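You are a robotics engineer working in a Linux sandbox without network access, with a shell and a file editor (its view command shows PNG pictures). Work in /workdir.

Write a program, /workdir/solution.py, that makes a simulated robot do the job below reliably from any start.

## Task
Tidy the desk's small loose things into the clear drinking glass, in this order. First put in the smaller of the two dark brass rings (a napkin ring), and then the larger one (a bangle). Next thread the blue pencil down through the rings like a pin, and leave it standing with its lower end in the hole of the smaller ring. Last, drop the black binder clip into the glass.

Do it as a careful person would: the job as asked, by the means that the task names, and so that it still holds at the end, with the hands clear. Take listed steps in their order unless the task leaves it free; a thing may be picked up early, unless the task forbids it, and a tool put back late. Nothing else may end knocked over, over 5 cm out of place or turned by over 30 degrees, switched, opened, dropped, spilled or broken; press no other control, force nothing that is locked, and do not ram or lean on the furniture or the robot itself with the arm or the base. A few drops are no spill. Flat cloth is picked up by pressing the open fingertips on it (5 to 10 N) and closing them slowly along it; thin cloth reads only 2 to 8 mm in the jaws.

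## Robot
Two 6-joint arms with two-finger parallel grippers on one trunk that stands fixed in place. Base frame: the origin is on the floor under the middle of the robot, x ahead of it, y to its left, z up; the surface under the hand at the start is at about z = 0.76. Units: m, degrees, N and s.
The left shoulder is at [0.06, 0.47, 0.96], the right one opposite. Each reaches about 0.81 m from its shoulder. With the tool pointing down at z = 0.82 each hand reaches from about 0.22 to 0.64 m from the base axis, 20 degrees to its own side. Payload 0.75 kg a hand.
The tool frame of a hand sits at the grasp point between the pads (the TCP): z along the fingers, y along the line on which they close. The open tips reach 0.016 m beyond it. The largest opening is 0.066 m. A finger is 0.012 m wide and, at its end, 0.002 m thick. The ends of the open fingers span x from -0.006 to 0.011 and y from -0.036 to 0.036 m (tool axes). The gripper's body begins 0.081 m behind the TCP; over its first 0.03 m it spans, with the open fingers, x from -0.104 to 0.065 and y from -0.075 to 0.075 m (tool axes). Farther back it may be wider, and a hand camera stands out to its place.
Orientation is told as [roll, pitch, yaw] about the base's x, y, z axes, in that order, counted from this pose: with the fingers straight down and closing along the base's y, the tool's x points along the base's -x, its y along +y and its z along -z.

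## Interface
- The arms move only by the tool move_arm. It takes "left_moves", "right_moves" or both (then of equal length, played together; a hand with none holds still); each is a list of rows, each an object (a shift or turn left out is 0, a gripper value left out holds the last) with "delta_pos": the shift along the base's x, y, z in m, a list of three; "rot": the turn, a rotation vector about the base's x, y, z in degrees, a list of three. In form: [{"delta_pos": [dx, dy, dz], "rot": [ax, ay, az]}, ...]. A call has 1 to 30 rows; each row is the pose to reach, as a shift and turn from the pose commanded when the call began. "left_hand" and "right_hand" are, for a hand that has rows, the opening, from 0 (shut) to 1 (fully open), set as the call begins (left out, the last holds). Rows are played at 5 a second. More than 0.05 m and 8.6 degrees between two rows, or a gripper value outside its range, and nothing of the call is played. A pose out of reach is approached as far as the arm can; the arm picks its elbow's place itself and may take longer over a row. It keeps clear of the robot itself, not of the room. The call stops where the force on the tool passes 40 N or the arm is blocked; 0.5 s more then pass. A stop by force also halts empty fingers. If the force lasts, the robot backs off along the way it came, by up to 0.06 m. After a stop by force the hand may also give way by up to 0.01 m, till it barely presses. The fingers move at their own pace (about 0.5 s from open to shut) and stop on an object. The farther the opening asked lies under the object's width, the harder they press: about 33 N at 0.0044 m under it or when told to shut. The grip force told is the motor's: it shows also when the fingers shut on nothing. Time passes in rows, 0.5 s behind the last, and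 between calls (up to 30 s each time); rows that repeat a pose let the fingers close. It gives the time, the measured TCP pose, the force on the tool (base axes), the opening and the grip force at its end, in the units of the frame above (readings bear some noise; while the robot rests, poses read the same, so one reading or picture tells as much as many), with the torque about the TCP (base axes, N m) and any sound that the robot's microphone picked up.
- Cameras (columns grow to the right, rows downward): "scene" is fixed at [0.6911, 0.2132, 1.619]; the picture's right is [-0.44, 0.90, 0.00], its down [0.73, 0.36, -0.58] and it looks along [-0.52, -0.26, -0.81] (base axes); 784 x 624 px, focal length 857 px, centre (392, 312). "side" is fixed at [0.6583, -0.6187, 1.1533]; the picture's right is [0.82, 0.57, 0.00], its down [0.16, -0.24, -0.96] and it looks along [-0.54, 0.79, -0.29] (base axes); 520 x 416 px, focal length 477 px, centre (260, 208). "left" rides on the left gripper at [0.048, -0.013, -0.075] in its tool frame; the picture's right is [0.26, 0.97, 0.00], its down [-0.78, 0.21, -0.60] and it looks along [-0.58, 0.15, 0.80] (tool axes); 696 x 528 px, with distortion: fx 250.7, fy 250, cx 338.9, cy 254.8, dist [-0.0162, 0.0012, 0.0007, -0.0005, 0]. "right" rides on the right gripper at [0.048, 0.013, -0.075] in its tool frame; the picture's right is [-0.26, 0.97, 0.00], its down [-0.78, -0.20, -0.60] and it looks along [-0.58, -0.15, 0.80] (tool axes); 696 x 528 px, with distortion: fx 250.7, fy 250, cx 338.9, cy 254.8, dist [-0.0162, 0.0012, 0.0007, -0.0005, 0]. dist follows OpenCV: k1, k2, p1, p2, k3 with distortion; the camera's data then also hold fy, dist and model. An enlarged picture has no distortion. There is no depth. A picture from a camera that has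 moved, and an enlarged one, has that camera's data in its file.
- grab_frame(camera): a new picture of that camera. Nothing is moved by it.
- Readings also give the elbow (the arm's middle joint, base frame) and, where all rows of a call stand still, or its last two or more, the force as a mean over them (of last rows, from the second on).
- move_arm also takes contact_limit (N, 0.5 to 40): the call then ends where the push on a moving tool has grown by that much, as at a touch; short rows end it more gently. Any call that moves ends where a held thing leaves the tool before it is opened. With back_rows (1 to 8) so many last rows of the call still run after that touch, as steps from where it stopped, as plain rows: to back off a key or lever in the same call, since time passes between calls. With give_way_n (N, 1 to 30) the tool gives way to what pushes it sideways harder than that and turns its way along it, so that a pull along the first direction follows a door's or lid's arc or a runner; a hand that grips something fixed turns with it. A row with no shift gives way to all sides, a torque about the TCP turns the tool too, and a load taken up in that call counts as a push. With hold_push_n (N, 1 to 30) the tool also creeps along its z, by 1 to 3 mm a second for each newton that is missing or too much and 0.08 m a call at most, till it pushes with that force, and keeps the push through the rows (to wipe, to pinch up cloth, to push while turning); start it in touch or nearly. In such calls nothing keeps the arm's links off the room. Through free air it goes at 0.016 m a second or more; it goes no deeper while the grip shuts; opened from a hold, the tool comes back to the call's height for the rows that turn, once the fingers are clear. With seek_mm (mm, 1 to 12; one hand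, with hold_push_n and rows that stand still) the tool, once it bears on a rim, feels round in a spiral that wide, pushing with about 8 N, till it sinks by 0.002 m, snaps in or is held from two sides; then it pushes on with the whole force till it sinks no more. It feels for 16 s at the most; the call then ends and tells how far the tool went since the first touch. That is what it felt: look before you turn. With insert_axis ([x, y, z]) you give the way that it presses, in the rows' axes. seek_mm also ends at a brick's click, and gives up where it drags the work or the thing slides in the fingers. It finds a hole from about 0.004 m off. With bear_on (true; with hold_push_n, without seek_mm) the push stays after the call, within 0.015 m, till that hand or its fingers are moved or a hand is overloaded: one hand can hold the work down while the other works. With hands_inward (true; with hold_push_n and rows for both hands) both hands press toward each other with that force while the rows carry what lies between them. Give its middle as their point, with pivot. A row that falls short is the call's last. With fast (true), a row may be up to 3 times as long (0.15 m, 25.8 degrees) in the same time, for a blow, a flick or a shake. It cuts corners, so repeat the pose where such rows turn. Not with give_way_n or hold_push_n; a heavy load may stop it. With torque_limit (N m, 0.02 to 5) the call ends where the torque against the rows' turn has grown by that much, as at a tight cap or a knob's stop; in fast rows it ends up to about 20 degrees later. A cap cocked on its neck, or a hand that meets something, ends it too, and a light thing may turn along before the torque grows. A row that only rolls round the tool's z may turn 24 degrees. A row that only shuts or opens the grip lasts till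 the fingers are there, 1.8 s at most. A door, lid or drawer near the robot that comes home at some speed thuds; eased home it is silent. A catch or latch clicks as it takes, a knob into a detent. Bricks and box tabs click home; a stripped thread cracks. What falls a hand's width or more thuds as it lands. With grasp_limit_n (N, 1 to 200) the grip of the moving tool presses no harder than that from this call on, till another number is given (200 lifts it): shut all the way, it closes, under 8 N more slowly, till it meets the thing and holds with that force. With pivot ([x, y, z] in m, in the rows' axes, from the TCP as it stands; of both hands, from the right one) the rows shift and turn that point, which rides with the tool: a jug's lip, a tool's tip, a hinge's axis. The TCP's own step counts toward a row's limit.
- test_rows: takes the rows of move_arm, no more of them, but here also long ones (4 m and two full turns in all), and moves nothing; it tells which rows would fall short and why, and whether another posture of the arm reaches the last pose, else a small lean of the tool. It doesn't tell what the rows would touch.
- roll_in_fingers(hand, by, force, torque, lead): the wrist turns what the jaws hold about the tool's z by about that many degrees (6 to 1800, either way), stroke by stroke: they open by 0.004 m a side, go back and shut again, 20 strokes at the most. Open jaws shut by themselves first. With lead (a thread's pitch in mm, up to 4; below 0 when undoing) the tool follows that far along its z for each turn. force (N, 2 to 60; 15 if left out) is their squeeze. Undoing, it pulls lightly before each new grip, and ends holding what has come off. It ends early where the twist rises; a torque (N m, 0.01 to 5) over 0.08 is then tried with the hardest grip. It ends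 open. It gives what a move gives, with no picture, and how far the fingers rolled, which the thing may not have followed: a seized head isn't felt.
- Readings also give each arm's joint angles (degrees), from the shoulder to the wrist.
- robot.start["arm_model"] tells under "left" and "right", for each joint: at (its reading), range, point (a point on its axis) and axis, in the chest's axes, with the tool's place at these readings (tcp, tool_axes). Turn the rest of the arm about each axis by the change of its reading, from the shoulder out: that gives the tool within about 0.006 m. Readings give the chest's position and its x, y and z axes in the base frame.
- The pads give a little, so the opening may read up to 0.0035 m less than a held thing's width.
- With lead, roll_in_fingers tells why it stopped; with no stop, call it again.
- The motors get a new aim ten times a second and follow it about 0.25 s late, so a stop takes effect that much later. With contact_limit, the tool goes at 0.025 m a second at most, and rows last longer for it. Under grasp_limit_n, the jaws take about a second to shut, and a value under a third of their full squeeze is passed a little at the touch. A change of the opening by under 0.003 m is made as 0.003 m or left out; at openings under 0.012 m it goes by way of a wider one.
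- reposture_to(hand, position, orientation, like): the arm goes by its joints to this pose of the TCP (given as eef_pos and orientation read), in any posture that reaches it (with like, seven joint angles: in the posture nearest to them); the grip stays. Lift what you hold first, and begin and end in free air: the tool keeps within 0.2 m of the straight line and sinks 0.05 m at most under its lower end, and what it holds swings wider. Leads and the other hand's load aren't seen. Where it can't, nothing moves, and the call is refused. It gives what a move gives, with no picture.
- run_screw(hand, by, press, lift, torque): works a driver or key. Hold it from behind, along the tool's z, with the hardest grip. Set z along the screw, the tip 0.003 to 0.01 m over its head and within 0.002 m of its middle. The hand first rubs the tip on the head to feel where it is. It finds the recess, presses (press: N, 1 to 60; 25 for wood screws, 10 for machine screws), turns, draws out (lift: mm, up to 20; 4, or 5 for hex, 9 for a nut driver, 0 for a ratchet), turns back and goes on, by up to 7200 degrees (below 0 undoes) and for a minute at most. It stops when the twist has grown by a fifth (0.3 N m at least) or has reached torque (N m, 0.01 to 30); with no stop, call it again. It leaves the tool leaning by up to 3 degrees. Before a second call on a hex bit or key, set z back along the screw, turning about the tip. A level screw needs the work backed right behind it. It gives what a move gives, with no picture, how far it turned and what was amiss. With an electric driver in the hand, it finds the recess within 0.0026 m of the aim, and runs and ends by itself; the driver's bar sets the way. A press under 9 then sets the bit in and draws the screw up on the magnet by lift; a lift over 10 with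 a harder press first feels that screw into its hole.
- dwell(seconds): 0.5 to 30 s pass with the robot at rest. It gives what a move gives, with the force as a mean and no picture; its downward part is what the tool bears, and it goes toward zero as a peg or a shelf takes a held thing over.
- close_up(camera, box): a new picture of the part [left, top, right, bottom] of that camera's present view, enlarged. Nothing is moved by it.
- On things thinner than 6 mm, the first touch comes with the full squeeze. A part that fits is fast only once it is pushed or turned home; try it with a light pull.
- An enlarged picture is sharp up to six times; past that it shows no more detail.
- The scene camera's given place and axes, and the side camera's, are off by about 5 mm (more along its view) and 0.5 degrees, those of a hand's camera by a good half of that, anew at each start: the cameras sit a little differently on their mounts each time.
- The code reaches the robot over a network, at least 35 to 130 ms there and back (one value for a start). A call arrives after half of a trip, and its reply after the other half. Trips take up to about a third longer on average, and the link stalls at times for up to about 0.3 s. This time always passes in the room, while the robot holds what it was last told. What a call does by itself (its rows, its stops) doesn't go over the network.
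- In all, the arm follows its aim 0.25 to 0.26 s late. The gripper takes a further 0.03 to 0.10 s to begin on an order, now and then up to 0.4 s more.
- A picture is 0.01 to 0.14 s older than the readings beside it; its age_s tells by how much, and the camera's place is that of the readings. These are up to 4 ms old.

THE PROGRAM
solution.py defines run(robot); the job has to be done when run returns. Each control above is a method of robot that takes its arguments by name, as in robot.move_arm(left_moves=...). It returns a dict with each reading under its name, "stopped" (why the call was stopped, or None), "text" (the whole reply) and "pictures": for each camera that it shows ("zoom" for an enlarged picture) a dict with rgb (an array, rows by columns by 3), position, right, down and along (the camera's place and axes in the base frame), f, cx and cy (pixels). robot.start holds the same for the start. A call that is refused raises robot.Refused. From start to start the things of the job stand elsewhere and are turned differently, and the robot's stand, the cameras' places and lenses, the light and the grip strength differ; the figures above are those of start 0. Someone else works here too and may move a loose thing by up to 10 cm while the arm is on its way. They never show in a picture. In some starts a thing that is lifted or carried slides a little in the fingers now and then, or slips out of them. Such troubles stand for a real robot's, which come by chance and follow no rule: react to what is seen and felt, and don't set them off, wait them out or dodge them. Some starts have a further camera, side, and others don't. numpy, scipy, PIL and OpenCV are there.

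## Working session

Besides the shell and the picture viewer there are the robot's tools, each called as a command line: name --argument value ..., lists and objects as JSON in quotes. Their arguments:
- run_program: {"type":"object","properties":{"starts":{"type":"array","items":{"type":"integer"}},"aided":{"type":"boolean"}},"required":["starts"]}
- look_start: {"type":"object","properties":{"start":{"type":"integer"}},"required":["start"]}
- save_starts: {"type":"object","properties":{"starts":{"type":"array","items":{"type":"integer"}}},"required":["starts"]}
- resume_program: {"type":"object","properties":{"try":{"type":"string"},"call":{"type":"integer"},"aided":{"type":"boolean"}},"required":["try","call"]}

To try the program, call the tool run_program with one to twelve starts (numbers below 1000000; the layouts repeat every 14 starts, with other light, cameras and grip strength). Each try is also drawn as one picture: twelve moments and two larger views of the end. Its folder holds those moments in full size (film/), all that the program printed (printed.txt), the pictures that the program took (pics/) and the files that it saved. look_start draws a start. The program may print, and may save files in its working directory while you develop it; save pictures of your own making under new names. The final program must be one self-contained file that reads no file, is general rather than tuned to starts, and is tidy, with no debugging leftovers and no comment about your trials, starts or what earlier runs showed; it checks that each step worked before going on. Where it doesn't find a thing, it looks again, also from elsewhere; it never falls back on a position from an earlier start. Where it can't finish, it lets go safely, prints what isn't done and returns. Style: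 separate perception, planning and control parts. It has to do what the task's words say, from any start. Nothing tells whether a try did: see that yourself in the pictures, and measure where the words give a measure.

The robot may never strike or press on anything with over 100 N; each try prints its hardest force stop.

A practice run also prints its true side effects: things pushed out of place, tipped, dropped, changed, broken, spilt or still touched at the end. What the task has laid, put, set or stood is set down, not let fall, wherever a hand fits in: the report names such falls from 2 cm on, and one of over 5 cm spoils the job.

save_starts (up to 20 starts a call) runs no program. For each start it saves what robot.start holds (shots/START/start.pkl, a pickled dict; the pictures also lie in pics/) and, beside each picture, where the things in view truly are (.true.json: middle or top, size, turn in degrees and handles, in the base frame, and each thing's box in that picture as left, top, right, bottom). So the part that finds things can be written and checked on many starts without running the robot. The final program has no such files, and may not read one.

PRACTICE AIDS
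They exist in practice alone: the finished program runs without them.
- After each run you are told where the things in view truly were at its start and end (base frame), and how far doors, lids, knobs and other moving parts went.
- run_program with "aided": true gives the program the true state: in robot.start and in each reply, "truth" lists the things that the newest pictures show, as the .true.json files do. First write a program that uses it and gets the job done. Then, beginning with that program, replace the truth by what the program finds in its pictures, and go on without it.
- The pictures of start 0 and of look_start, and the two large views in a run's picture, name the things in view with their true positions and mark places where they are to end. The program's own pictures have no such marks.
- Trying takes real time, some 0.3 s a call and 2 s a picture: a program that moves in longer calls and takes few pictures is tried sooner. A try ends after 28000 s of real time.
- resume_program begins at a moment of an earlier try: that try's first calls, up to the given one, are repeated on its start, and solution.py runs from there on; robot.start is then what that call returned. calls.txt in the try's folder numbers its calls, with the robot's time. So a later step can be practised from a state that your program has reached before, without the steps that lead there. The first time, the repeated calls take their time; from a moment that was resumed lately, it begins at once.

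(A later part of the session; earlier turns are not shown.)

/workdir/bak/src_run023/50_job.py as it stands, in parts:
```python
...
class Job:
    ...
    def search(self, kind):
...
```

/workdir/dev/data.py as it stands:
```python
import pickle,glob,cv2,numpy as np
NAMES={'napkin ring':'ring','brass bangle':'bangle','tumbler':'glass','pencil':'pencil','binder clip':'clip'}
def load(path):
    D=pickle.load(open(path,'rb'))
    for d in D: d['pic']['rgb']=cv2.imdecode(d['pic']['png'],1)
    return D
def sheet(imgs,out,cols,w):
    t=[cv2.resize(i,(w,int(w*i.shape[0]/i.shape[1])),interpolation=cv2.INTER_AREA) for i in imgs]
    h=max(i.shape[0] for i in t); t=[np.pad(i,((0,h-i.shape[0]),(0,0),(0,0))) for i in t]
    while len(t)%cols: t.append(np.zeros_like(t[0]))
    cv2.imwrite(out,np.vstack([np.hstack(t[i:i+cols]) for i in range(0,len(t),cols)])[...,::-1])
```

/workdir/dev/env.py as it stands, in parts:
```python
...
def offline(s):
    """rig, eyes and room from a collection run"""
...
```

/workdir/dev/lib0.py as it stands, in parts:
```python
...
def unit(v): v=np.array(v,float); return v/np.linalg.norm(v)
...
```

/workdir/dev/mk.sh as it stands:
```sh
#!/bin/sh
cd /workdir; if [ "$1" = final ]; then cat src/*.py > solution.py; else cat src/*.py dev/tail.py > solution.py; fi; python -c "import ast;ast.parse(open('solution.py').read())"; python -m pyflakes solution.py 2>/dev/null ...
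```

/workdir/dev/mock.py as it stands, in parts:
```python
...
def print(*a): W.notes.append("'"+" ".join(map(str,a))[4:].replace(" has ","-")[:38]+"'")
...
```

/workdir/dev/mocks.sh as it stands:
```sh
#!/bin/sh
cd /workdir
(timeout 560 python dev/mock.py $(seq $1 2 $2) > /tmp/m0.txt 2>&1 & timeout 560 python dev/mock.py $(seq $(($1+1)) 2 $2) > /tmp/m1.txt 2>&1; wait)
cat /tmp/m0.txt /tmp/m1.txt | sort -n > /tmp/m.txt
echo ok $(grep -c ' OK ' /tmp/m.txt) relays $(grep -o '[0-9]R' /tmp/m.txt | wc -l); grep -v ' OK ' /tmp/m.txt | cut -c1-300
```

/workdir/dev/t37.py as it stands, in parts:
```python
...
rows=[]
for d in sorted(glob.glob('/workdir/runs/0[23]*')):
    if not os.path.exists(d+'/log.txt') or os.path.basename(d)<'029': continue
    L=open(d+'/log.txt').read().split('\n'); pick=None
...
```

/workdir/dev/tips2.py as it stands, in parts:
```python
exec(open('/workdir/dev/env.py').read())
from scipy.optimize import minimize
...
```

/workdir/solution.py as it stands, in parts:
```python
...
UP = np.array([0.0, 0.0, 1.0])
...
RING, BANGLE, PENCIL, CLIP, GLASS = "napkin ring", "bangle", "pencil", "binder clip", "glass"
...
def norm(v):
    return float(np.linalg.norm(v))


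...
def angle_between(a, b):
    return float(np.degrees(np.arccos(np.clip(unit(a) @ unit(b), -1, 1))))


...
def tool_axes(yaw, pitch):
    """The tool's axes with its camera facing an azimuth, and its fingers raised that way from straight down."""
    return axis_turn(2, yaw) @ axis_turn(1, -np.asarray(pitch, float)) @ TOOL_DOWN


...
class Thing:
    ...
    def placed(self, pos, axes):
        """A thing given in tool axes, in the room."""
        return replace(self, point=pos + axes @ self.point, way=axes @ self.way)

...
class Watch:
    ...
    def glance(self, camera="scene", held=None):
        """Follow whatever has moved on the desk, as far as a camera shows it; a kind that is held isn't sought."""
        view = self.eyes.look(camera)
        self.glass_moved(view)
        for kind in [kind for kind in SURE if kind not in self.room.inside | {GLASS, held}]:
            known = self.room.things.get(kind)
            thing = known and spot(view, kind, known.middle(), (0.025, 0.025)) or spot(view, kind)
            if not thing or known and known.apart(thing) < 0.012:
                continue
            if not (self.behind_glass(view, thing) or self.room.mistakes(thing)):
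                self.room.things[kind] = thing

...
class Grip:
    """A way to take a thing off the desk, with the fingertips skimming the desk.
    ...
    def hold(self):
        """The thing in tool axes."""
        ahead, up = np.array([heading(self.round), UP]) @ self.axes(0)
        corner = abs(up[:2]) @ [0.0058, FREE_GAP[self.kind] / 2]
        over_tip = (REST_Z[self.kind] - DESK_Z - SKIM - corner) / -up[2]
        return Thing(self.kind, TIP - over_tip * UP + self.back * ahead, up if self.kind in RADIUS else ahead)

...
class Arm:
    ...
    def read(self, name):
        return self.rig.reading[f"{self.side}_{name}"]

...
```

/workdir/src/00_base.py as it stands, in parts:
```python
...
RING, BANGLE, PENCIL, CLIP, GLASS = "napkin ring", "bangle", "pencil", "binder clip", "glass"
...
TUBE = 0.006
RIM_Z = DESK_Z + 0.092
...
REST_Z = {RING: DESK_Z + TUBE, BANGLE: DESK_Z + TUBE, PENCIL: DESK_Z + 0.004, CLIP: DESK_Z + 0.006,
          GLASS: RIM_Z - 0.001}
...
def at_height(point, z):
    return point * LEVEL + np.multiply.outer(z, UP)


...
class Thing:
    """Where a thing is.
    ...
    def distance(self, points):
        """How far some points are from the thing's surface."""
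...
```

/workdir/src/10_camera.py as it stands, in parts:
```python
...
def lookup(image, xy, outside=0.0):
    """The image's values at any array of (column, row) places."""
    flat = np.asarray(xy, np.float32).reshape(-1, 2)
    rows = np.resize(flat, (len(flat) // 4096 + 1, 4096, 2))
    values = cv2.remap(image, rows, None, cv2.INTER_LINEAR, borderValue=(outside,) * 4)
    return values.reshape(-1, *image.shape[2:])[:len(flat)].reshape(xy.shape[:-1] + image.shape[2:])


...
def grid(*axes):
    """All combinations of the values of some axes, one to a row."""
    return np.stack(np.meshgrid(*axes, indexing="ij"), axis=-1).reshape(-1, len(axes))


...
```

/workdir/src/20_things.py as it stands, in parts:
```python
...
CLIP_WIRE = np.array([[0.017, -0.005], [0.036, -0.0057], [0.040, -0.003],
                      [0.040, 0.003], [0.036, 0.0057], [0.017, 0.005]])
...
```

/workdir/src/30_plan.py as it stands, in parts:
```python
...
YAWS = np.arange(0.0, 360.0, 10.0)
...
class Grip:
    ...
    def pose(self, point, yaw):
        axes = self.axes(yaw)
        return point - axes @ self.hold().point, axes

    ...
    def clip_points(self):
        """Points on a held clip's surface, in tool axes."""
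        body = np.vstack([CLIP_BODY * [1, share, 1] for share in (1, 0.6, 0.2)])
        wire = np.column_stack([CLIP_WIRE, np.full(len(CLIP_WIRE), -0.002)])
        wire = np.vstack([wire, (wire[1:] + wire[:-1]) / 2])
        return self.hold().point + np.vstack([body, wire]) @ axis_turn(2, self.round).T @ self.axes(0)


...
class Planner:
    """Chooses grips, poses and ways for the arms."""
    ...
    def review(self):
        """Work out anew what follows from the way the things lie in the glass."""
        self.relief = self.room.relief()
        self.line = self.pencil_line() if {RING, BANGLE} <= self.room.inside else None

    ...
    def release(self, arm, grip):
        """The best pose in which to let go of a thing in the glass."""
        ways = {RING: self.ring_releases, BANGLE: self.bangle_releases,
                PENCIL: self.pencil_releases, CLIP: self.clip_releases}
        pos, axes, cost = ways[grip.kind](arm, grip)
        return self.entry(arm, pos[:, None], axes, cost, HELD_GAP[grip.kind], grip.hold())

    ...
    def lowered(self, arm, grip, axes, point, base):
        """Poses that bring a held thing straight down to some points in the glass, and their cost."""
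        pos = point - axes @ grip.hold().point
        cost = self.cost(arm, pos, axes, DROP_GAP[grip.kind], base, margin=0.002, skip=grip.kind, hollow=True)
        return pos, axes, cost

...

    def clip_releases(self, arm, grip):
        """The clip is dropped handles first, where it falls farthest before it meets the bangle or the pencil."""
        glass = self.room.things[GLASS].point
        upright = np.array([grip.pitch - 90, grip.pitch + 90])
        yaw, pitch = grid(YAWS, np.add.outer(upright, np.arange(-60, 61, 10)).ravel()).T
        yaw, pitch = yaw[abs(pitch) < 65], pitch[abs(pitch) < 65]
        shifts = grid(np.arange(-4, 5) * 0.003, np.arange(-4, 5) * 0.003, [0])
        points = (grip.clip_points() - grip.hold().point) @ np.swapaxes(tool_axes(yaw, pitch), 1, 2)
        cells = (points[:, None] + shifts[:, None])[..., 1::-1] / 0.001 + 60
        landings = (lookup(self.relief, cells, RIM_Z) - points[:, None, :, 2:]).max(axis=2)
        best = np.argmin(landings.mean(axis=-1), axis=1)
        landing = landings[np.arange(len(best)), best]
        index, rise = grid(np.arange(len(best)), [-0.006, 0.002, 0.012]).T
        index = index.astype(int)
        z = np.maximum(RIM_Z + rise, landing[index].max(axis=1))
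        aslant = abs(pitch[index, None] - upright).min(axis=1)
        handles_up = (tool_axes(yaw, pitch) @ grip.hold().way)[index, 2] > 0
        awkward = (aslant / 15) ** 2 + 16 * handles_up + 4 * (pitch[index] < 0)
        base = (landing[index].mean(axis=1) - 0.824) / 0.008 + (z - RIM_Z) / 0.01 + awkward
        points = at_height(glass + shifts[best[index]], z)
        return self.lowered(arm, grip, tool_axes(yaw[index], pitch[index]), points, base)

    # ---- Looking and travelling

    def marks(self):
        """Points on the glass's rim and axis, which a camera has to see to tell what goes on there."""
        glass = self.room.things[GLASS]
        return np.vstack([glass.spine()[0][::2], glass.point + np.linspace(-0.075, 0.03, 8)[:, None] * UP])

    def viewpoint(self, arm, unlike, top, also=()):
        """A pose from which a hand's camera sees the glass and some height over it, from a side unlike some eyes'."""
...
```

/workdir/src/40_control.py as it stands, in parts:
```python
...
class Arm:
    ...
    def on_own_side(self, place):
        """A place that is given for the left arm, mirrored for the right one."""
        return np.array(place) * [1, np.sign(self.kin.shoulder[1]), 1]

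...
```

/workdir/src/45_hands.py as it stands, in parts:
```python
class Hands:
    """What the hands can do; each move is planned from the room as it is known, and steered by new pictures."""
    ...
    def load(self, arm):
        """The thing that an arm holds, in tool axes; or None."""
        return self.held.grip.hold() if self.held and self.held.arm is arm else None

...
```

```bash
cd /workdir; md5sum solution.py; cat > dev/t38.py <<'E'
exec(open('/workdir/dev/env.py').read())
import re,os
def vec(s): return np.array(s.replace('[','').replace(']','').split(),float)
rows=[]
for d in sorted(glob.glob('/workdir/runs/0[23]*')):
    if not os.path.exists(d+'/log.txt'): continue
    L=open(d+'/log.txt').read().split('\n')
    rel=[i for i,l in enumerate(L) if ' release [' in l and 'G(binder' in l]
    tr=[l for l in L if 'TRUE binder' in l]
    if not rel or not tr: continue
    i=rel[-1]
    m=re.search(r'\[(\w+) G\(\w+ p(-?\d+) r(-?\d+).*Pose\((\[.*?\]) yaw (\d+) p (-?\d+) c([\d.]+)',L[i])
    if not m: continue
    grip=Grip(CLIP,float(m[2]),float(m[3]),0.001); pos=vec(m[4]); axes=tool_axes(float(m[5]),float(m[6]))
    clip=grip.hold().placed(pos,axes)
    def last(pat,lines):
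        x=[re.search(pat,l) for l in lines]; x=[y for y in x if y]; return x[-1] if x else None
    b=last(r'fit_ring .*-> <bangle (\[.*?\]) (\[.*?\])',L[:i]); p=last(r'fit_standing_pencil \[(\[.*?\])\] -> <pencil (\[.*?\]) (\[.*?\])',L[:i])
    if not b or not p: continue
    g=vec(p[1]); bp,bw=vec(b[1]),vec(b[2]); pp,pw=vec(p[2]),vec(p[3])
    moved=[l for l in L[i-40:i] if 'glass_moved' in l and 'True' in l]
    tip=clip.point+0.04*clip.way
    off=lambda q: 1000*norm((q-bp)[:2])
    after=[float(vec(re.search(r'\[.*?\]',l)[0].replace(',',''))[2]) for l in tr]
    j=next((k for k in range(i,len(L)) if ' put_in ' in L[k]),None)
    if j is None: continue
    z=[float(vec(re.search(r'\[.*?\]',l)[0].replace(',',''))[2]) for l in L[j:] if 'TRUE binder' in l]
    if not z: continue
    rows.append((z[0],os.path.basename(d)[:3]+'_'+d[-2:],grip.pitch,grip.round,float(m[6]),off(clip.point),off(tip),tip[2],angle_between(clip.way,-UP),angle_between(pw,-UP),angle_between(bw,UP),dict(g=g,bp=bp,bw=bw,pp=pp,pw=pw,clip=(clip.point,clip.way),arm=m[1],gp=grip.pitch,r=grip.round,yaw=float(m[5]),pitch=float(m[6]),pos=pos)))
for r in sorted(rows,key=lambda r:r[0]): print('z %.3f %s gp %3d r %3d p %3d | body off %2.0f tip off %2.0f tip z %.3f aslant %3.0f | pencil lean %2.0f bangle tilt %2.0f'%r[:-1])
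pickle.dump(rows,open('/workdir/dev/drops.pkl','wb'))
E
python dev/t38.py
```

```text
29d0e4cfb215323e40a111e9fbec6f68  solution.py
z 0.791 025_36 gp -30 r 180 p  50 | body off  8 tip off 15 tip z 0.825 aslant  10 | pencil lean 26 bangle tilt 33
z 0.791 037_65 gp -20 r 180 p  60 | body off  7 tip off 14 tip z 0.825 aslant  10 | pencil lean 23 bangle tilt 38
z 0.791 037_67 gp -20 r 180 p  60 | body off  9 tip off 16 tip z 0.825 aslant  10 | pencil lean 20 bangle tilt 25
z 0.793 025_27 gp -38 r 180 p  62 | body off  4 tip off  3 tip z 0.825 aslant  10 | pencil lean 33 bangle tilt 49
z 0.795 029_45 gp -20 r 180 p  60 | body off  1 tip off  8 tip z 0.825 aslant  10 | pencil lean 29 bangle tilt 40
z 0.795 029_47 gp -30 r 180 p  60 | body off 13 tip off 13 tip z 0.824 aslant   0 | pencil lean 33 bangle tilt 35
z 0.795 037_42 gp -20 r 180 p  40 | body off  7 tip off 14 tip z 0.829 aslant  30 | pencil lean 26 bangle tilt 35
z 0.796 030_56 gp -20 r 180 p  50 | body off  4 tip off 10 tip z 0.826 aslant  20 | pencil lean 30 bangle tilt 37
z 0.797 029_48 gp -38 r 180 p  52 | body off 11 tip off 11 tip z 0.824 aslant   0 | pencil lean 35 bangle tilt 46
z 0.797 037_46 gp -10 r 180 p  60 | body off 31 tip off 28 tip z 0.826 aslant  20 | pencil lean 27 bangle tilt 34
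z 0.798 026_41 gp -10 r 180 p  60 | body off  2 tip off 15 tip z 0.826 aslant  20 | pencil lean 28 bangle tilt 34
z 0.799 025_29 gp   0 r 180 p  60 | body off 13 tip off 32 tip z 0.829 aslant  30 | pencil lean 30 bangle tilt 57
z 0.799 026_40 gp -10 r 180 p  60 | body off  6 tip off 19 tip z 0.826 aslant  20 | pencil lean 25 bangle tilt 28
z 0.799 029_50 gp -30 r 180 p  50 | body off 13 tip off 20 tip z 0.825 aslant  10 | pencil lean 27 bangle tilt 14
z 0.799 030_52 gp -10 r 180 p  60 | body off 20 tip off 30 tip z 0.826 aslant  20 | pencil lean 31 bangle tilt 57
z 0.800 025_28 gp -20 r 180 p  60 | body off 10 tip off 17 tip z 0.825 aslant  10 | pencil lean 29 bangle tilt 28
z 0.800 029_49 gp -20 r 180 p  60 | body off  8 tip off 15 tip z 0.825 aslant  10 | pencil lean 31 bangle tilt 24
z 0.800 037_39 gp  30 r   0 p -40 | body off  4 tip off 18 tip z 0.816 aslant  20 | pencil lean 23 bangle tilt 25
z 0.804 035_61 gp   0 r 180 p  60 | body off  3 tip off 19 tip z 0.829 aslant  30 | pencil lean 32 bangle tilt 30
z 0.805 025_32 gp -20 r 180 p  60 | body off 24 tip off 30 tip z 0.825 aslant  10 | pencil lean 40 bangle tilt 70
z 0.808 026_44 gp -30 r 180 p  60 | body off 13 tip off 13 tip z 0.824 aslant   0 | pencil lean 31 bangle tilt 37
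z 0.809 026_43 gp -10 r 180 p  60 | body off  4 tip off 17 tip z 0.826 aslant  20 | pencil lean 21 bangle tilt 32
z 0.809 028_40 gp -20 r 180 p  60 | body off  4 tip off 11 tip z 0.825 aslant  10 | pencil lean 21 bangle tilt 23
z 0.809 030_51 gp -10 r 180 p  60 | body off  5 tip off 18 tip z 0.826 aslant  20 | pencil lean 23 bangle tilt 26
z 0.809 030_55 gp -20 r 180 p  60 | body off 10 tip off 17 tip z 0.825 aslant  10 | pencil lean 22 bangle tilt 27
z 0.809 035_65 gp -20 r 180 p  60 | body off  6 tip off 12 tip z 0.825 aslant  10 | pencil lean 23 bangle tilt 36
z 0.810 025_37 gp -20 r 180 p  60 | body off 10 tip off 17 tip z 0.825 aslant  10 | pencil lean 23 bangle tilt 32
z 0.811 035_67 gp   0 r   0 p  60 | body off  8 tip off 12 tip z 0.899 aslant 150 | pencil lean 19 bangle tilt 23
z 0.823 025_33 gp -30 r 180 p  60 | body off 14 tip off 14 tip z 0.824 aslant   0 | pencil lean 30 bangle tilt 48
z 0.829 030_54 gp  10 r 180 p  60 | body off 37 tip off 28 tip z 0.833 aslant  40 | pencil lean 27 bangle tilt 39
z 0.835 026_39 gp  20 r   0 p -40 | body off 13 tip off 33 tip z 0.827 aslant  30 | pencil lean 22 bangle tilt 35
z 0.837 037_53 gp  20 r   0 p -40 | body off 16 tip off 35 tip z 0.829 aslant  30 | pencil lean 25 bangle tilt 38
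z 0.838 029_46 gp -30 r   0 p  60 | body off 30 tip off 30 tip z 0.904 aslant 180 | pencil lean 25 bangle tilt 35
z 0.840 025_30 gp -10 r   0 p  60 | body off 18 tip off  6 tip z 0.902 aslant 160 | pencil lean 34 bangle tilt 40
z 0.840 030_53 gp  20 r   0 p -40 | body off 15 tip off 35 tip z 0.829 aslant  30 | pencil lean 24 bangle tilt 37
z 0.850 026_42 gp -38 r   0 p  42 | body off 14 tip off 11 tip z 0.903 aslant 170 | pencil lean 27 bangle tilt 32
```

```bash
cd /workdir; python - <<'E'
s=open('src/30_plan.py').read()
i=s.index('    def clip_releases'); j=s.index('    # ---- Looking and travelling')
s=s[:i]+'''    def clip_releases(self, arm, grip):
        """The clip is dropped with its handles in the bangle's hole, where it falls farthest before it is stopped."""
        glass = self.room.things[GLASS].point
        upright = np.array([grip.pitch - 90, grip.pitch + 90])
        yaw, pitch = grid(YAWS, np.add.outer(upright, np.arange(-60, 61, 10)).ravel()).T
        yaw, pitch = yaw[abs(pitch) < 65], pitch[abs(pitch) < 65]
        axes, shifts = tool_axes(yaw, pitch), grid(np.arange(-4, 5) * 0.003, np.arange(-4, 5) * 0.003, [0])
        points = (grip.clip_points() - grip.hold().point) @ np.swapaxes(axes, 1, 2)
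        cells = (points[:, None] + shifts[:, None])[..., 1::-1] / 0.001 + 60
        landings = (lookup(self.relief, cells, RIM_Z) - points[:, None, :, 2:]).max(axis=2)
        handles = CLIP_WIRE[:, 0].max() * axes @ grip.hold().way
        astray = np.maximum(np.linalg.norm((handles[:, None] + shifts)[..., :2], axis=-1) - 0.012, 0)
        falls = (landings.mean(axis=-1) - 0.824) / 0.008 + (astray / 0.005) ** 2
        best = np.argmin(falls, axis=1)
        index, rise = grid(np.arange(len(best)), [-0.006, 0.002, 0.012]).T
        index = index.astype(int)
        z = np.maximum(RIM_Z + rise, landings[index, best[index]].max(axis=1))
        awkward = (abs(pitch[:, None] - upright).min(axis=1) / 15) ** 2 + 16 * (handles[:, 2] > 0)
        base = (falls.min(axis=1) + awkward)[index] + (z - RIM_Z) / 0.01
        return self.lowered(arm, grip, axes[index], at_height(glass + shifts[best[index]], z), base)

'''+s[j:]
open('src/30_plan.py','w').write(s)
E
awk 'length>120{print FILENAME": "FNR}' src/*.py; sed -n '30,50p' dev/env.py
cat > dev/t39.py <<'E'
exec(open('/workdir/dev/env.py').read())
rows=pickle.load(open('/workdir/dev/drops.pkl','rb'))
rig,eyes,room=offline(0)[:3]
for arm in rig.arms.values():
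    rig.reading[arm.side+'_eef_pos']=arm.on_own_side(Hands.PARK); rig.reading[arm.side+'_orientation']=[0,0,0]
room.distance[:]=0.1
P=Planner(rig,room,eyes)
for r in sorted(rows,key=lambda r:r[0]):
    d=r[-1]; g=at_height(d['g'],REST_Z[GLASS])
    if norm((d['bp']-g)[:2])>0.006 or r[5]>19 or d['clip'][1][2]>0: continue
    room.things={GLASS:Thing(GLASS,g,UP),RING:Thing(RING,d['g']+TUBE*UP,UP),BANGLE:Thing(BANGLE,d['bp'],unit(d['bw'])),PENCIL:Thing(PENCIL,d['pp'],unit(d['pw']))}
    room.inside={RING,BANGLE,PENCIL}; room.back=0.7; P.review()
    grip=Grip(CLIP,d['gp'],d['r'],0.001); pose=P.release(rig.arms[d['arm']],grip); c=grip.hold().placed(pose.pos,pose.axes)
    tip=c.point+0.04*c.way; gap=room.things[PENCIL].distance(pose.pos+grip.clip_points()@pose.axes.T).min()
    print('z %.3f %s old body %2.0f tip %2.0f aslant %2.0f | new body %2.0f tip %2.0f z %.3f aslant %2.0f pencil gap %4.1f c %.1f'%(r[0],r[1],r[5],r[6],r[8],1000*norm((c.point-g)[:2]),1000*norm((tip-g)[:2]),tip[2],angle_between(c.way,-UP),1000*gap,pose.cost))
E
python dev/t39.py
```

```text
    st['pictures']={d['cam']:d['pic'] for d in D if d['tag']=='start'}
    rig=Rig(FakeRobot(st)); eyes=Eyes(rig)
    shots=[Shot(d['cam'],View(d['pic'],eyes.gains[d['cam']]),d['pic']['position'] if d['tcp'] is None else d['tcp'],d['axes'],d['gap']) for d in D if d['tag'] in('start','near','far') and d['cam']!='side']
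    eyes.first=shots[:3]
    things=eyes.calibrate(shots); room=Room([eyes.corrected(x) for x in shots],things)
    T={}
    for d in D[:10]:
        for t in d['truth'] or []: T[t['name']+(str(t['centre']) if t['name']=='lid' else '')]=t
    return rig,eyes,room,TTraceback (most recent call last):
  File "/workdir/dev/t39.py", line 3, in <module>
    rig,eyes,room=offline(0)[:3]
                  ~~~~~~~^^^
  File "<string>", line 29, in offline
  File "/workdir/dev/data.py", line 4, in load
    D=pickle.load(open(path,'rb'))
                  ~~~~^^^^^^^^^^^
FileNotFoundError: [Errno 2] No such file or directory: '/workdir/runs/012_start0/data.pkl'
```

```bash
cd /workdir; s=$(ls runs | grep ^012 | head -1 | sed 's/.*start//'); sed -i "s/offline(0)/offline($s)/" dev/t39.py; python dev/t39.py
```

```text
z 0.791 025_36 old body  8 tip 15 aslant 10 | new body  7 tip 14 z 0.825 aslant 10 pencil gap 11.4 c 3.5
z 0.791 037_65 old body  7 tip 14 aslant 10 | new body  3 tip 10 z 0.825 aslant 10 pencil gap 12.0 c 3.6
z 0.791 037_67 old body  9 tip 16 aslant 10 | new body  7 tip 14 z 0.825 aslant 10 pencil gap 12.8 c 2.4
z 0.793 025_27 old body  4 tip  3 aslant 10 | new body  3 tip  4 z 0.825 aslant 10 pencil gap  8.9 c 4.0
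z 0.795 029_45 old body  1 tip  8 aslant 10 | new body  3 tip 10 z 0.825 aslant 10 pencil gap 12.1 c 3.9
z 0.795 029_47 old body 13 tip 13 aslant  0 | new body 11 tip 11 z 0.824 aslant  0 pencil gap  7.3 c 4.0
z 0.795 037_42 old body  7 tip 14 aslant 30 | new body  7 tip 16 z 0.829 aslant 30 pencil gap  8.1 c 14.5
z 0.796 030_56 old body  4 tip 10 aslant 20 | new body  6 tip  8 z 0.826 aslant 20 pencil gap  8.6 c 7.0
z 0.797 029_48 old body 11 tip 11 aslant  0 | new body  6 tip  6 z 0.824 aslant  0 pencil gap  8.7 c 4.7
z 0.798 026_41 old body  2 tip 15 aslant 20 | new body  4 tip 15 z 0.826 aslant 20 pencil gap 14.6 c 4.8
z 0.799 025_29 old body 13 tip 32 aslant 30 | new body  6 tip 14 z 0.836 aslant 30 pencil gap 12.2 c 11.7
z 0.799 026_40 old body  6 tip 19 aslant 20 | new body  0 tip 14 z 0.826 aslant 20 pencil gap 13.0 c 4.9
z 0.799 029_50 old body 13 tip 20 aslant 10 | new body  3 tip 10 z 0.825 aslant 10 pencil gap  8.6 c 6.1
z 0.800 025_28 old body 10 tip 17 aslant 10 | new body  6 tip 13 z 0.825 aslant 10 pencil gap 12.2 c 4.0
z 0.800 029_49 old body  8 tip 15 aslant 10 | new body  6 tip 13 z 0.825 aslant 10 pencil gap 13.1 c 3.1
z 0.800 037_39 old body  4 tip 18 aslant 20 | new body  3 tip 16 z 0.816 aslant 20 pencil gap 10.6 c 4.3
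z 0.804 035_61 old body  3 tip 19 aslant 30 | new body  8 tip 13 z 0.829 aslant 30 pencil gap 15.6 c 8.3
z 0.808 026_44 old body 13 tip 13 aslant  0 | new body 12 tip 12 z 0.824 aslant  0 pencil gap  9.1 c 3.3
z 0.809 026_43 old body  4 tip 17 aslant 20 | new body  0 tip 14 z 0.826 aslant 20 pencil gap  9.7 c 5.4
z 0.809 028_40 old body  4 tip 11 aslant 10 | new body  3 tip 10 z 0.825 aslant 10 pencil gap 15.1 c 2.0
z 0.809 030_51 old body  5 tip 18 aslant 20 | new body  0 tip 14 z 0.826 aslant 20 pencil gap 11.6 c 4.8
z 0.809 030_55 old body 10 tip 17 aslant 10 | new body  7 tip 14 z 0.825 aslant 10 pencil gap 12.1 c 3.3
z 0.809 035_65 old body  6 tip 12 aslant 10 | new body  3 tip 10 z 0.825 aslant 10 pencil gap 12.6 c 3.6
z 0.810 025_37 old body 10 tip 17 aslant 10 | new body  7 tip 14 z 0.825 aslant 10 pencil gap 10.5 c 3.8
z 0.823 025_33 old body 14 tip 14 aslant  0 | new body 11 tip 11 z 0.824 aslant  0 pencil gap 10.1 c 4.6
z 0.835 026_39 old body 13 tip 33 aslant 30 | new body  4 tip 16 z 0.829 aslant 30 pencil gap  5.0 c 14.9
z 0.837 037_53 old body 16 tip 35 aslant 30 | new body 11 tip 15 z 0.835 aslant 40 pencil gap  3.0 c 17.3
z 0.840 030_53 old body 15 tip 35 aslant 30 | new body  8 tip 14 z 0.829 aslant 30 pencil gap  4.9 c 13.6
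```

```bash
cd /workdir; sh dev/mk.sh; sh dev/mocks.sh 0 13; grep -o 'bi[0-9]*R\?' /tmp/m.txt | grep '[0-9]' | tr '\n' ' '; sh dev/mk.sh final; md5sum solution.py; cp -r src bak/src_run042
```

```text
ok 14 relays 11
bi5 bi7 bi17 bi21R bi6 bi19R bi13 bi23R bi11 bi5 bi5 bi11R bi5 bi9 bi8 bi10R bi3 bi12R bi3 bi57R bi5 bi14R bi14R bi7 bi8 a551a593c8c593d5ab3657129ec5bd3d  solution.py
```

```bash
cd /workdir && md5sum solution.py && wc -l solution.py && ls runs | tail -5 && cp solution.py /tmp/sol_before.py && sh dev/mk.sh final && md5sum solution.py && free -m
```

```text
a551a593c8c593d5ab3657129ec5bd3d  solution.py
2286 solution.py
039_start72
039_start73
039_start74
040_start71
041_start73
a551a593c8c593d5ab3657129ec5bd3d  solution.py
               total        used        free      shared  buff/cache   available
Mem:            3984         285        3794          13          56        3698
Swap:              0           0           0
```

run_program --starts '[75,76,77,78,79,80]'

```text
start 75: the program ran to its end; ended at 453 s after 299 calls; force stops 1, the hardest at 40 N; side effects: none; picture: runs/042_start75/film.png
truly, at the start (base frame, m): napkin ring middle [0.394, -0.091, 0.766], turned -115.0 degrees; tumbler middle [0.43, 0.0, 0.806], turned -90.0 degrees; brass bangle middle [0.506, -0.208, 0.766], turned 36.0 degrees; pencil middle [0.392, 0.098, 0.764], turned -30.0 degrees; binder clip middle [0.512, -0.068, 0.768], turned 87.0 degrees; lid middle [0.675, 0.03, 0.844], turned -90.0 degrees; lid middle [0.64, -0.03, 0.799], turned -90.0 degrees; balm jar middle [0.64, -0.03, 0.781], turned -90.0 degrees; vitamin bottle middle [0.675, 0.03, 0.804], turned -90.0 degrees; stapled report middle [0.6, 0.32, 0.773], turned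 -70.0 degrees; file folder middle [0.61, 0.326, 0.781], turned 14.0 degrees
truly, at the end (base frame, m): tumbler middle [0.429, 0.0, 0.806], turned -89.0 degrees; brass bangle middle [0.43, 0.0, 0.833], turned -35.0 degrees; pencil middle [0.412, 0.023, 0.848], turned -49.0 degrees; binder clip middle [0.437, -0.004, 0.8], turned -159.0 degrees; letter middle [0.51, -0.445, 0.787], its own corners [[0.373, -0.368, 0.79], [0.401, -0.555, 0.77], [0.647, -0.522, 0.789], [0.618, -0.335, 0.766]], 100% lying open; stapled manual middle [0.525, -0.41, 0.763], turned -82.0 degrees; keyboard middle [0.545, -0.525, 0.778], turned -52.0 degrees; file folder middle [0.57, 0.35, 0.764], turned -30.0 degrees; keyboard enter key middle [0.586, -0.572, 0.786], slid to -0.0 (shut 0.0, open 0.003); legal pad middle [0.47, -0.68, 0.763], turned 10.0 degrees; file folder middle [0.61, 0.326, 0.781], turned 14.0 degrees; stapled report middle [0.6, 0.32, 0.773], turned -70.0 degrees; letter middle [0.65, 0.32, 0.803], its own corners [[0.474, 0.313, 0.803], [0.612, 0.148, 0.803], [0.826, 0.327, 0.803], [0.687, 0.492, 0.803]], 100% lying open; stapled report middle [0.64, 0.32, 0.79], turned -30.0 degrees
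truly, parts that move: keyboard enter key slides from 0 (shut) to 3 (open) mm: -0 at the start, -0 to -0 on the way, -0 at the end; computer eject key slides from 0 (shut) to 3 (open) mm: -0 at the start, -0 to -0 on the way, -0 at the end; keyboard print key slides from 0 (shut) to 3 (open) mm: -0 at the start, -0 to -0 on the way, -0 at the end; computer backup key slides from 0 (shut) to 3 (open) mm: -0 at the start, -0 to -0 on the way, -0 at the end
a move was stopped: stopped in row 1 (right hand): the force on the tool passed its limit at 40 N (the readings are from after the stop); the commanded pose is now the measured one

start 76: the program ran to its end; ended at 714 s after 455 calls; force stops 0; side effects: none; picture: runs/042_start76/film.png
truly, at the start (base frame, m): napkin ring middle [0.244, -0.13, 0.766], turned -100.0 degrees; tumbler middle [0.329, 0.085, 0.806], turned -99.0 degrees; brass bangle middle [0.447, -0.111, 0.766], turned -78.0 degrees; pencil middle [0.247, 0.237, 0.764], turned -82.0 degrees; binder clip middle [0.405, 0.052, 0.768], turned 3.0 degrees; lid middle [0.575, 0.13, 0.844], turned -90.0 degrees; lid middle [0.54, 0.07, 0.799], turned -90.0 degrees; balm jar middle [0.54, 0.07, 0.781], turned -90.0 degrees; vitamin bottle middle [0.575, 0.13, 0.804], turned -90.0 degrees; letter middle [0.41, -0.345, 0.787], its own corners [[0.273, -0.268, 0.79], [0.301, -0.455, 0.77], [0.547, -0.422, 0.789], [0.518, -0.235, 0.766]], 100% lying open; stapled manual middle [0.425, -0.31, 0.763], turned -82.0 degrees; monitor middle [0.7, -0.115, 0.975], turned -88.0 degrees; lid middle [0.67, 0.19, 0.879], turned -90.0 degrees; usb stick middle [0.54, -0.1, 0.764], turned -20.0 degrees; ink bottle middle [0.67, 0.19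, 0.821], turned -90.0 degrees; keyboard middle [0.445, -0.425, 0.778], turned -52.0 degrees
truly, at the end (base frame, m): napkin ring middle [0.327, 0.079, 0.778], turned 45.0 degrees; tumbler middle [0.329, 0.085, 0.806], turned -99.0 degrees; brass bangle middle [0.33, 0.085, 0.832], turned 134.0 degrees; pencil middle [0.301, 0.096, 0.847], turned -24.0 degrees; binder clip middle [0.332, 0.085, 0.798], turned -8.0 degrees; letter middle [0.41, -0.345, 0.787], its own corners [[0.273, -0.268, 0.79], [0.301, -0.455, 0.77], [0.547, -0.422, 0.789], [0.518, -0.235, 0.766]], 100% lying open; keyboard middle [0.445, -0.425, 0.778], turned -52.0 degrees; keyboard enter key middle [0.485, -0.472, 0.786], slid to -0.0 (shut 0.0, open 0.003); stapled manual middle [0.425, -0.31, 0.763], turned -82.0 degrees; file folder middle [0.47, 0.45, 0.764], turned -30.0 degrees; legal pad middle [0.37, -0.58, 0.763], turned 10.0 degrees; file folder middle [0.513, 0.432, 0.781], turned 13.0 degrees; stapled report middle [0.507, 0.432, 0.773], turned -72.0 degrees; letter middle [0.553, 0.425, 0.803], its own corners [[0.377, 0.422, 0.803], [0.512, 0.254, 0.803], [0.73, 0.429, 0.803], [0.594, 0.597, 0.803]], 100% lying open; stapled report middle [0.543, 0.426, 0.79], turned -31.0 degrees; file folder middle [0.553, 0.407, 0.798], turned 57.0 degrees
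truly, parts that move: monitor power key slides from 0 (shut) to 3 (open) mm: -0 at the start, -0 to -0 on the way, -0 at the end; keyboard enter key slides from 0 (shut) to 3 (open) mm: -0 at the start, -0 to -0 on the way, -0 at the end; keyboard print key slides from 0 (shut) to 3 (open) mm: -0 at the start, -0 to -0 on the way, -0 at the end; keyboard sleep key slides from 0 (shut) to 3 (open) mm: -0 at the start, -0 to -0 on the way, -0 at the end
the binder clip is not where it was
a move was stopped: stopped in row 3 (left hand): the held thing left the tool; the commanded pose is now the measured one
the binder clip has slipped
the binder clip is not where it was
the arm fell short
the fingers missed the binder clip
the fingers missed the binder clip
Given up: the binder clip could not be found
Not done: the binder clip is not in the glass

start 77: the program ran to its end; ended at 420 s after 285 calls; force stops 0; side effects: none; picture: runs/042_start77/film.png
truly, at the start (base frame, m): napkin ring middle [0.383, -0.157, 0.766], turned -100.0 degrees; tumbler middle [0.368, -0.033, 0.806], turned 45.0 degrees; brass bangle middle [0.516, -0.162, 0.766], turned 43.0 degrees; pencil middle [0.536, 0.057, 0.764], turned 154.0 degrees; binder clip middle [0.617, -0.15, 0.768], turned -51.0 degrees; letter middle [0.51, -0.495, 0.787], its own corners [[0.373, -0.418, 0.79], [0.401, -0.605, 0.77], [0.647, -0.572, 0.789], [0.618, -0.385, 0.766]], 100% lying open; stapled manual middle [0.525, -0.46, 0.763], turned -82.0 degrees; usb stick middle [0.64, -0.25, 0.764], turned -20.0 degrees; monitor middle [0.8, -0.265, 0.975], turned -88.0 degrees; keyboard middle [0.545, -0.575, 0.778], turned -52.0 degrees; lid middle [0.64, -0.08, 0.799],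 turned -90.0 degrees; balm jar middle [0.64, -0.08, 0.781], turned -90.0 degrees; monitor power key middle [0.761, -0.492, 0.863], slid to -0.0 (shut 0.0, open 0.003); keyboard tray middle [0.512, -0.143, 0.663], slid to 0.0 (shut 0.0, open 0.28); keyboard enter key middle [0.586, -0.622, 0.786], slid to -0.0 (shut 0.0, open 0.003); lid middle [0.675, -0.02, 0.844], turned -90.0 degrees
truly, at the end (base frame, m): napkin ring middle [0.365, -0.04, 0.778], turned 72.0 degrees; tumbler middle [0.368, -0.033, 0.806], turned 45.0 degrees; brass bangle middle [0.369, -0.033, 0.833], turned -169.0 degrees; pencil middle [0.352, -0.009, 0.847], turned -54.0 degrees; binder clip middle [0.377, -0.033, 0.805], turned 131.0 degrees; letter middle [0.51, -0.495, 0.787], its own corners [[0.373, -0.418, 0.79], [0.401, -0.605, 0.77], [0.647, -0.572, 0.789], [0.618, -0.385, 0.766]], 100% lying open; stapled manual middle [0.525, -0.46, 0.763], turned -82.0 degrees; keyboard middle [0.545, -0.575, 0.778], turned -52.0 degrees; computer backup key middle [0.636, 0.645, 0.95], slid to -0.0 (shut 0.0, open 0.003); file folder middle [0.57, 0.3, 0.764], turned -30.0 degrees; keyboard enter key middle [0.586, -0.622, 0.786], slid to -0.0 (shut 0.0, open 0.003); file folder middle [0.61, 0.276, 0.781], turned 14.0 degrees; stapled report middle [0.6, 0.27, 0.773], turned -70.0 degrees
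truly, parts that move: monitor power key slides from 0 (shut) to 3 (open) mm: -0 at the start, -0 to -0 on the way, -0 at the end; keyboard tray slides from 0 (shut) to 280 (open) mm: 0 at the start, 0 to 0 on the way, 0 at the end; keyboard enter key slides from 0 (shut) to 3 (open) mm: -0 at the start, -0 to -0 on the way, -0 at the end; computer backup key slides from 0 (shut) to 3 (open) mm: -0 at the start, -0 to -0 on the way, -0 at the end; computer eject key slides from 0 (shut) to 3 (open) mm: -0 at the start, -0 to -0 on the way, -0 at the end

start 78: the program ran to its end; ended at 496 s after 337 calls; force stops 0; side effects: none; picture: runs/042_start78/film.png
truly, at the start (base frame, m): napkin ring middle [0.24, -0.051, 0.766], turned 170.0 degrees; tumbler middle [0.453, 0.099, 0.806], turned 178.0 degrees; brass bangle middle [0.372, -0.116, 0.766], turned -123.0 degrees; pencil middle [0.249, 0.13, 0.764], turned 95.0 degrees; binder clip middle [0.442, 0.0, 0.768], turned 26.0 degrees; lid middle [0.575, 0.13, 0.844], turned -90.0 degrees; lid middle [0.54, 0.07, 0.799], turned -90.0 degrees; letter middle [0.41, -0.345, 0.787], its own corners [[0.273, -0.268, 0.79], [0.301, -0.455, 0.77], [0.547, -0.422, 0.789], [0.518, -0.235, 0.766]], 100% lying open; vitamin bottle middle [0.575, 0.13, 0.804], turned -90.0 degrees; stapled manual middle [0.425, -0.31, 0.763], turned -82.0 degrees; monitor middle [0.7, -0.115, 0.975], turned -88.0 degrees; usb stick middle [0.54, -0.1, 0.764], turned -20.0 degrees; lid middle [0.67, 0.19, 0.879], turned -90.0 degrees; file folder middle [0.55, 0.402, 0.798], turned 58.0 degrees; keyboard middle [0.445, -0.425, 0.778], turned -52.0 degrees; stapled report middle [0.5, 0.42, 0.773], turned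 -70.0 degrees
truly, at the end (base frame, m): napkin ring middle [0.45, 0.099, 0.778], turned -175.0 degrees; tumbler middle [0.453, 0.099, 0.806], turned 178.0 degrees; brass bangle middle [0.453, 0.099, 0.832], turned 49.0 degrees; pencil middle [0.454, 0.128, 0.847], turned -91.0 degrees; binder clip middle [0.449, 0.089, 0.798], turned 122.0 degrees; letter middle [0.41, -0.345, 0.787], its own corners [[0.273, -0.268, 0.79], [0.301, -0.455, 0.77], [0.547, -0.422, 0.789], [0.518, -0.235, 0.766]], 100% lying open; keyboard middle [0.445, -0.425, 0.778], turned -52.0 degrees; keyboard enter key middle [0.485, -0.472, 0.786], slid to -0.0 (shut 0.0, open 0.003); file folder middle [0.47, 0.45, 0.764], turned -30.0 degrees; legal pad middle [0.37, -0.58, 0.763], turned 10.0 degrees; stapled manual middle [0.425, -0.31, 0.763], turned -82.0 degrees; file folder middle [0.51, 0.426, 0.781], turned 14.0 degrees; stapled report middle [0.5, 0.42, 0.773], turned -70.0 degrees; letter middle [0.55, 0.42, 0.803], its own corners [[0.374, 0.413, 0.803], [0.513, 0.248, 0.803], [0.726, 0.427, 0.803], [0.588, 0.592, 0.803]], 100% lying open; stapled report middle [0.54, 0.42, 0.79], turned -30.0 degrees; file folder middle [0.55, 0.402, 0.798], turned 58.0 degrees
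truly, parts that move: monitor power key slides from 0 (shut) to 3 (open) mm: -0 at the start, -0 to -0 on the way, -0 at the end; keyboard enter key slides from 0 (shut) to 3 (open) mm: -0 at the start, -0 to -0 on the way, -0 at the end; keyboard print key slides from 0 (shut) to 3 (open) mm: -0 at the start, -0 to -0 on the way, -0 at the end; computer eject key slides from 0 (shut) to 3 (open) mm: -0 at the start, -0 to -0 on the way, -0 at the end
the glass is not to be seen well from two sides; trying again
the glass is not to be seen well from two sides
there is no free way for the arm

start 79: the program ran to its end; ended at 396 s after 241 calls; force stops 0; side effects: none; picture: runs/042_start79/film.png
truly, at the start (base frame, m): napkin ring middle [0.384, -0.01, 0.766], turned 152.0 degrees; tumbler middle [0.268, 0.086, 0.806], turned 3.0 degrees; brass bangle middle [0.329, -0.12, 0.766], turned -69.0 degrees; pencil middle [0.393, 0.192, 0.764], turned 176.0 degrees; binder clip middle [0.465, -0.085, 0.768], turned -78.0 degrees; letter middle [0.41, -0.345, 0.787], its own corners [[0.273, -0.268, 0.79], [0.301, -0.455, 0.77], [0.547, -0.422, 0.789], [0.518, -0.235, 0.766]], 100% lying open; stapled manual middle [0.425, -0.31, 0.763], turned -82.0 degrees; usb stick middle [0.54, -0.1, 0.764], turned -20.0 degrees; monitor middle [0.7, -0.115, 0.975], turned -88.0 degrees; lid middle [0.575, 0.13, 0.844], turned -90.0 degrees; lid middle [0.54, 0.07, 0.799], turned -90.0 degrees; balm jar middle [0.54, 0.07, 0.781], turned -90.0 degrees; keyboard middle [0.445, -0.425, 0.778], turned -52.0 degrees; vitamin bottle middle [0.575, 0.13, 0.804], turned -90.0 degrees; monitor power key middle [0.661, -0.342, 0.863], slid to -0.0 (shut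 0.0, open 0.003); lid middle [0.67, 0.19, 0.879], turned -90.0 degrees
truly, at the end (base frame, m): napkin ring middle [0.268, 0.084, 0.778], turned -3.0 degrees; tumbler middle [0.268, 0.086, 0.806], turned 3.0 degrees; brass bangle middle [0.268, 0.087, 0.834], turned -25.0 degrees; pencil middle [0.267, 0.1, 0.854], turned -86.0 degrees; binder clip middle [0.28, 0.081, 0.81], turned -154.0 degrees; letter middle [0.41, -0.345, 0.787], its own corners [[0.273, -0.268, 0.79], [0.301, -0.455, 0.77], [0.547, -0.422, 0.789], [0.518, -0.235, 0.766]], 100% lying open; keyboard middle [0.445, -0.425, 0.778], turned -52.0 degrees; keyboard enter key middle [0.485, -0.472, 0.786], slid to -0.0 (shut 0.0, open 0.003); file folder middle [0.47, 0.45, 0.764], turned -30.0 degrees; stapled manual middle [0.425, -0.31, 0.763], turned -82.0 degrees; legal pad middle [0.37, -0.58, 0.763], turned 10.0 degrees; file folder middle [0.51, 0.426, 0.781], turned 14.0 degrees; stapled report middle [0.5, 0.42, 0.773], turned -70.0 degrees; letter middle [0.55, 0.42, 0.803], its own corners [[0.374, 0.413, 0.803], [0.513, 0.248, 0.803], [0.726, 0.427, 0.803], [0.588, 0.592, 0.803]], 100% lying open; stapled report middle [0.54, 0.42, 0.79], turned -30.0 degrees; file folder middle [0.55, 0.402, 0.798], turned 58.0 degrees
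truly, parts that move: monitor power key slides from 0 (shut) to 3 (open) mm: -0 at the start, -0 to -0 on the way, -0 at the end; keyboard enter key slides from 0 (shut) to 3 (open) mm: -0 at the start, -0 to -0 on the way, -0 at the end; keyboard print key slides from 0 (shut) to 3 (open) mm: -0 at the start, -0 to -0 on the way, -0 at the end; keyboard tray slides from 0 (shut) to 280 (open) mm: 0 at the start, 0 to 0 on the way, 0 at the end
the binder clip has moved

start 80: the program ran to its end; ended at 346 s after 231 calls; force stops 0; side effects: none; picture: runs/042_start80/film.png
truly, at the start (base frame, m): napkin ring middle [0.27, 0.041, 0.766], turned 87.0 degrees; tumbler middle [0.428, 0.074, 0.806], turned -12.0 degrees; brass bangle middle [0.378, -0.142, 0.766], turned -175.0 degrees; pencil middle [0.352, 0.185, 0.764], turned -12.0 degrees; binder clip middle [0.454, -0.025, 0.768], turned -23.0 degrees; lid middle [0.575, 0.13, 0.844], turned -90.0 degrees; lid middle [0.54, 0.07, 0.799], turned -90.0 degrees; vitamin bottle middle [0.575, 0.13, 0.804], turned -90.0 degrees; balm jar middle [0.54, 0.07, 0.781], turned -90.0 degrees; lid middle [0.67, 0.19, 0.879], turned -90.0 degrees; file folder middle [0.55, 0.402, 0.798], turned 58.0 degrees; stapled report middle [0.5, 0.42, 0.773], turned -70.0 degrees; letter middle [0.55, 0.42, 0.803], its own corners [[0.374, 0.413, 0.803], [0.513, 0.248, 0.803], [0.726, 0.427, 0.803], [0.588, 0.592, 0.803]], 100% lying open; file folder middle [0.51, 0.426, 0.781], turned 14.0 degrees; stapled report middle [0.54, 0.42, 0.79], turned -30.0 degrees; ink bottle middle [0.67, 0.19, 0.821], turned -90.0 degrees
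truly, at the end (base frame, m): napkin ring middle [0.432, 0.069, 0.778], turned 132.0 degrees; tumbler middle [0.428, 0.074, 0.806], turned -11.0 degrees; brass bangle middle [0.428, 0.075, 0.833], turned -138.0 degrees; pencil middle [0.432, 0.089, 0.854], turned -69.0 degrees; binder clip middle [0.423, 0.074, 0.797], turned 156.0 degrees; letter middle [0.41, -0.345, 0.787], its own corners [[0.273, -0.268, 0.79], [0.301, -0.455, 0.77], [0.547, -0.422, 0.789], [0.518, -0.235, 0.766]], 100% lying open; keyboard middle [0.445, -0.425, 0.778], turned -52.0 degrees; keyboard enter key middle [0.485, -0.472, 0.786], slid to -0.0 (shut 0.0, open 0.003); file folder middle [0.47, 0.45, 0.764], turned -30.0 degrees; stapled manual middle [0.425, -0.31, 0.763], turned -82.0 degrees; legal pad middle [0.37, -0.58, 0.763], turned 10.0 degrees; file folder middle [0.51, 0.426, 0.781], turned 14.0 degrees; stapled report middle [0.5, 0.42, 0.773], turned -70.0 degrees; letter middle [0.55, 0.42, 0.803], its own corners [[0.374, 0.413, 0.803], [0.513, 0.248, 0.803], [0.726, 0.427, 0.803], [0.588, 0.592, 0.803]], 100% lying open; stapled report middle [0.54, 0.42, 0.79], turned -30.0 degrees; file folder middle [0.55, 0.402, 0.798], turned 58.0 degrees
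truly, parts that move: monitor power key slides from 0 (shut) to 3 (open) mm: -0 at the start, -0 to -0 on the way, -0 at the end; keyboard enter key slides from 0 (shut) to 3 (open) mm: -0 at the start, -0 to -0 on the way, -0 at the end; keyboard print key slides from 0 (shut) to 3 (open) mm: -0 at the start, -0 to -0 on the way, -0 at the end
```

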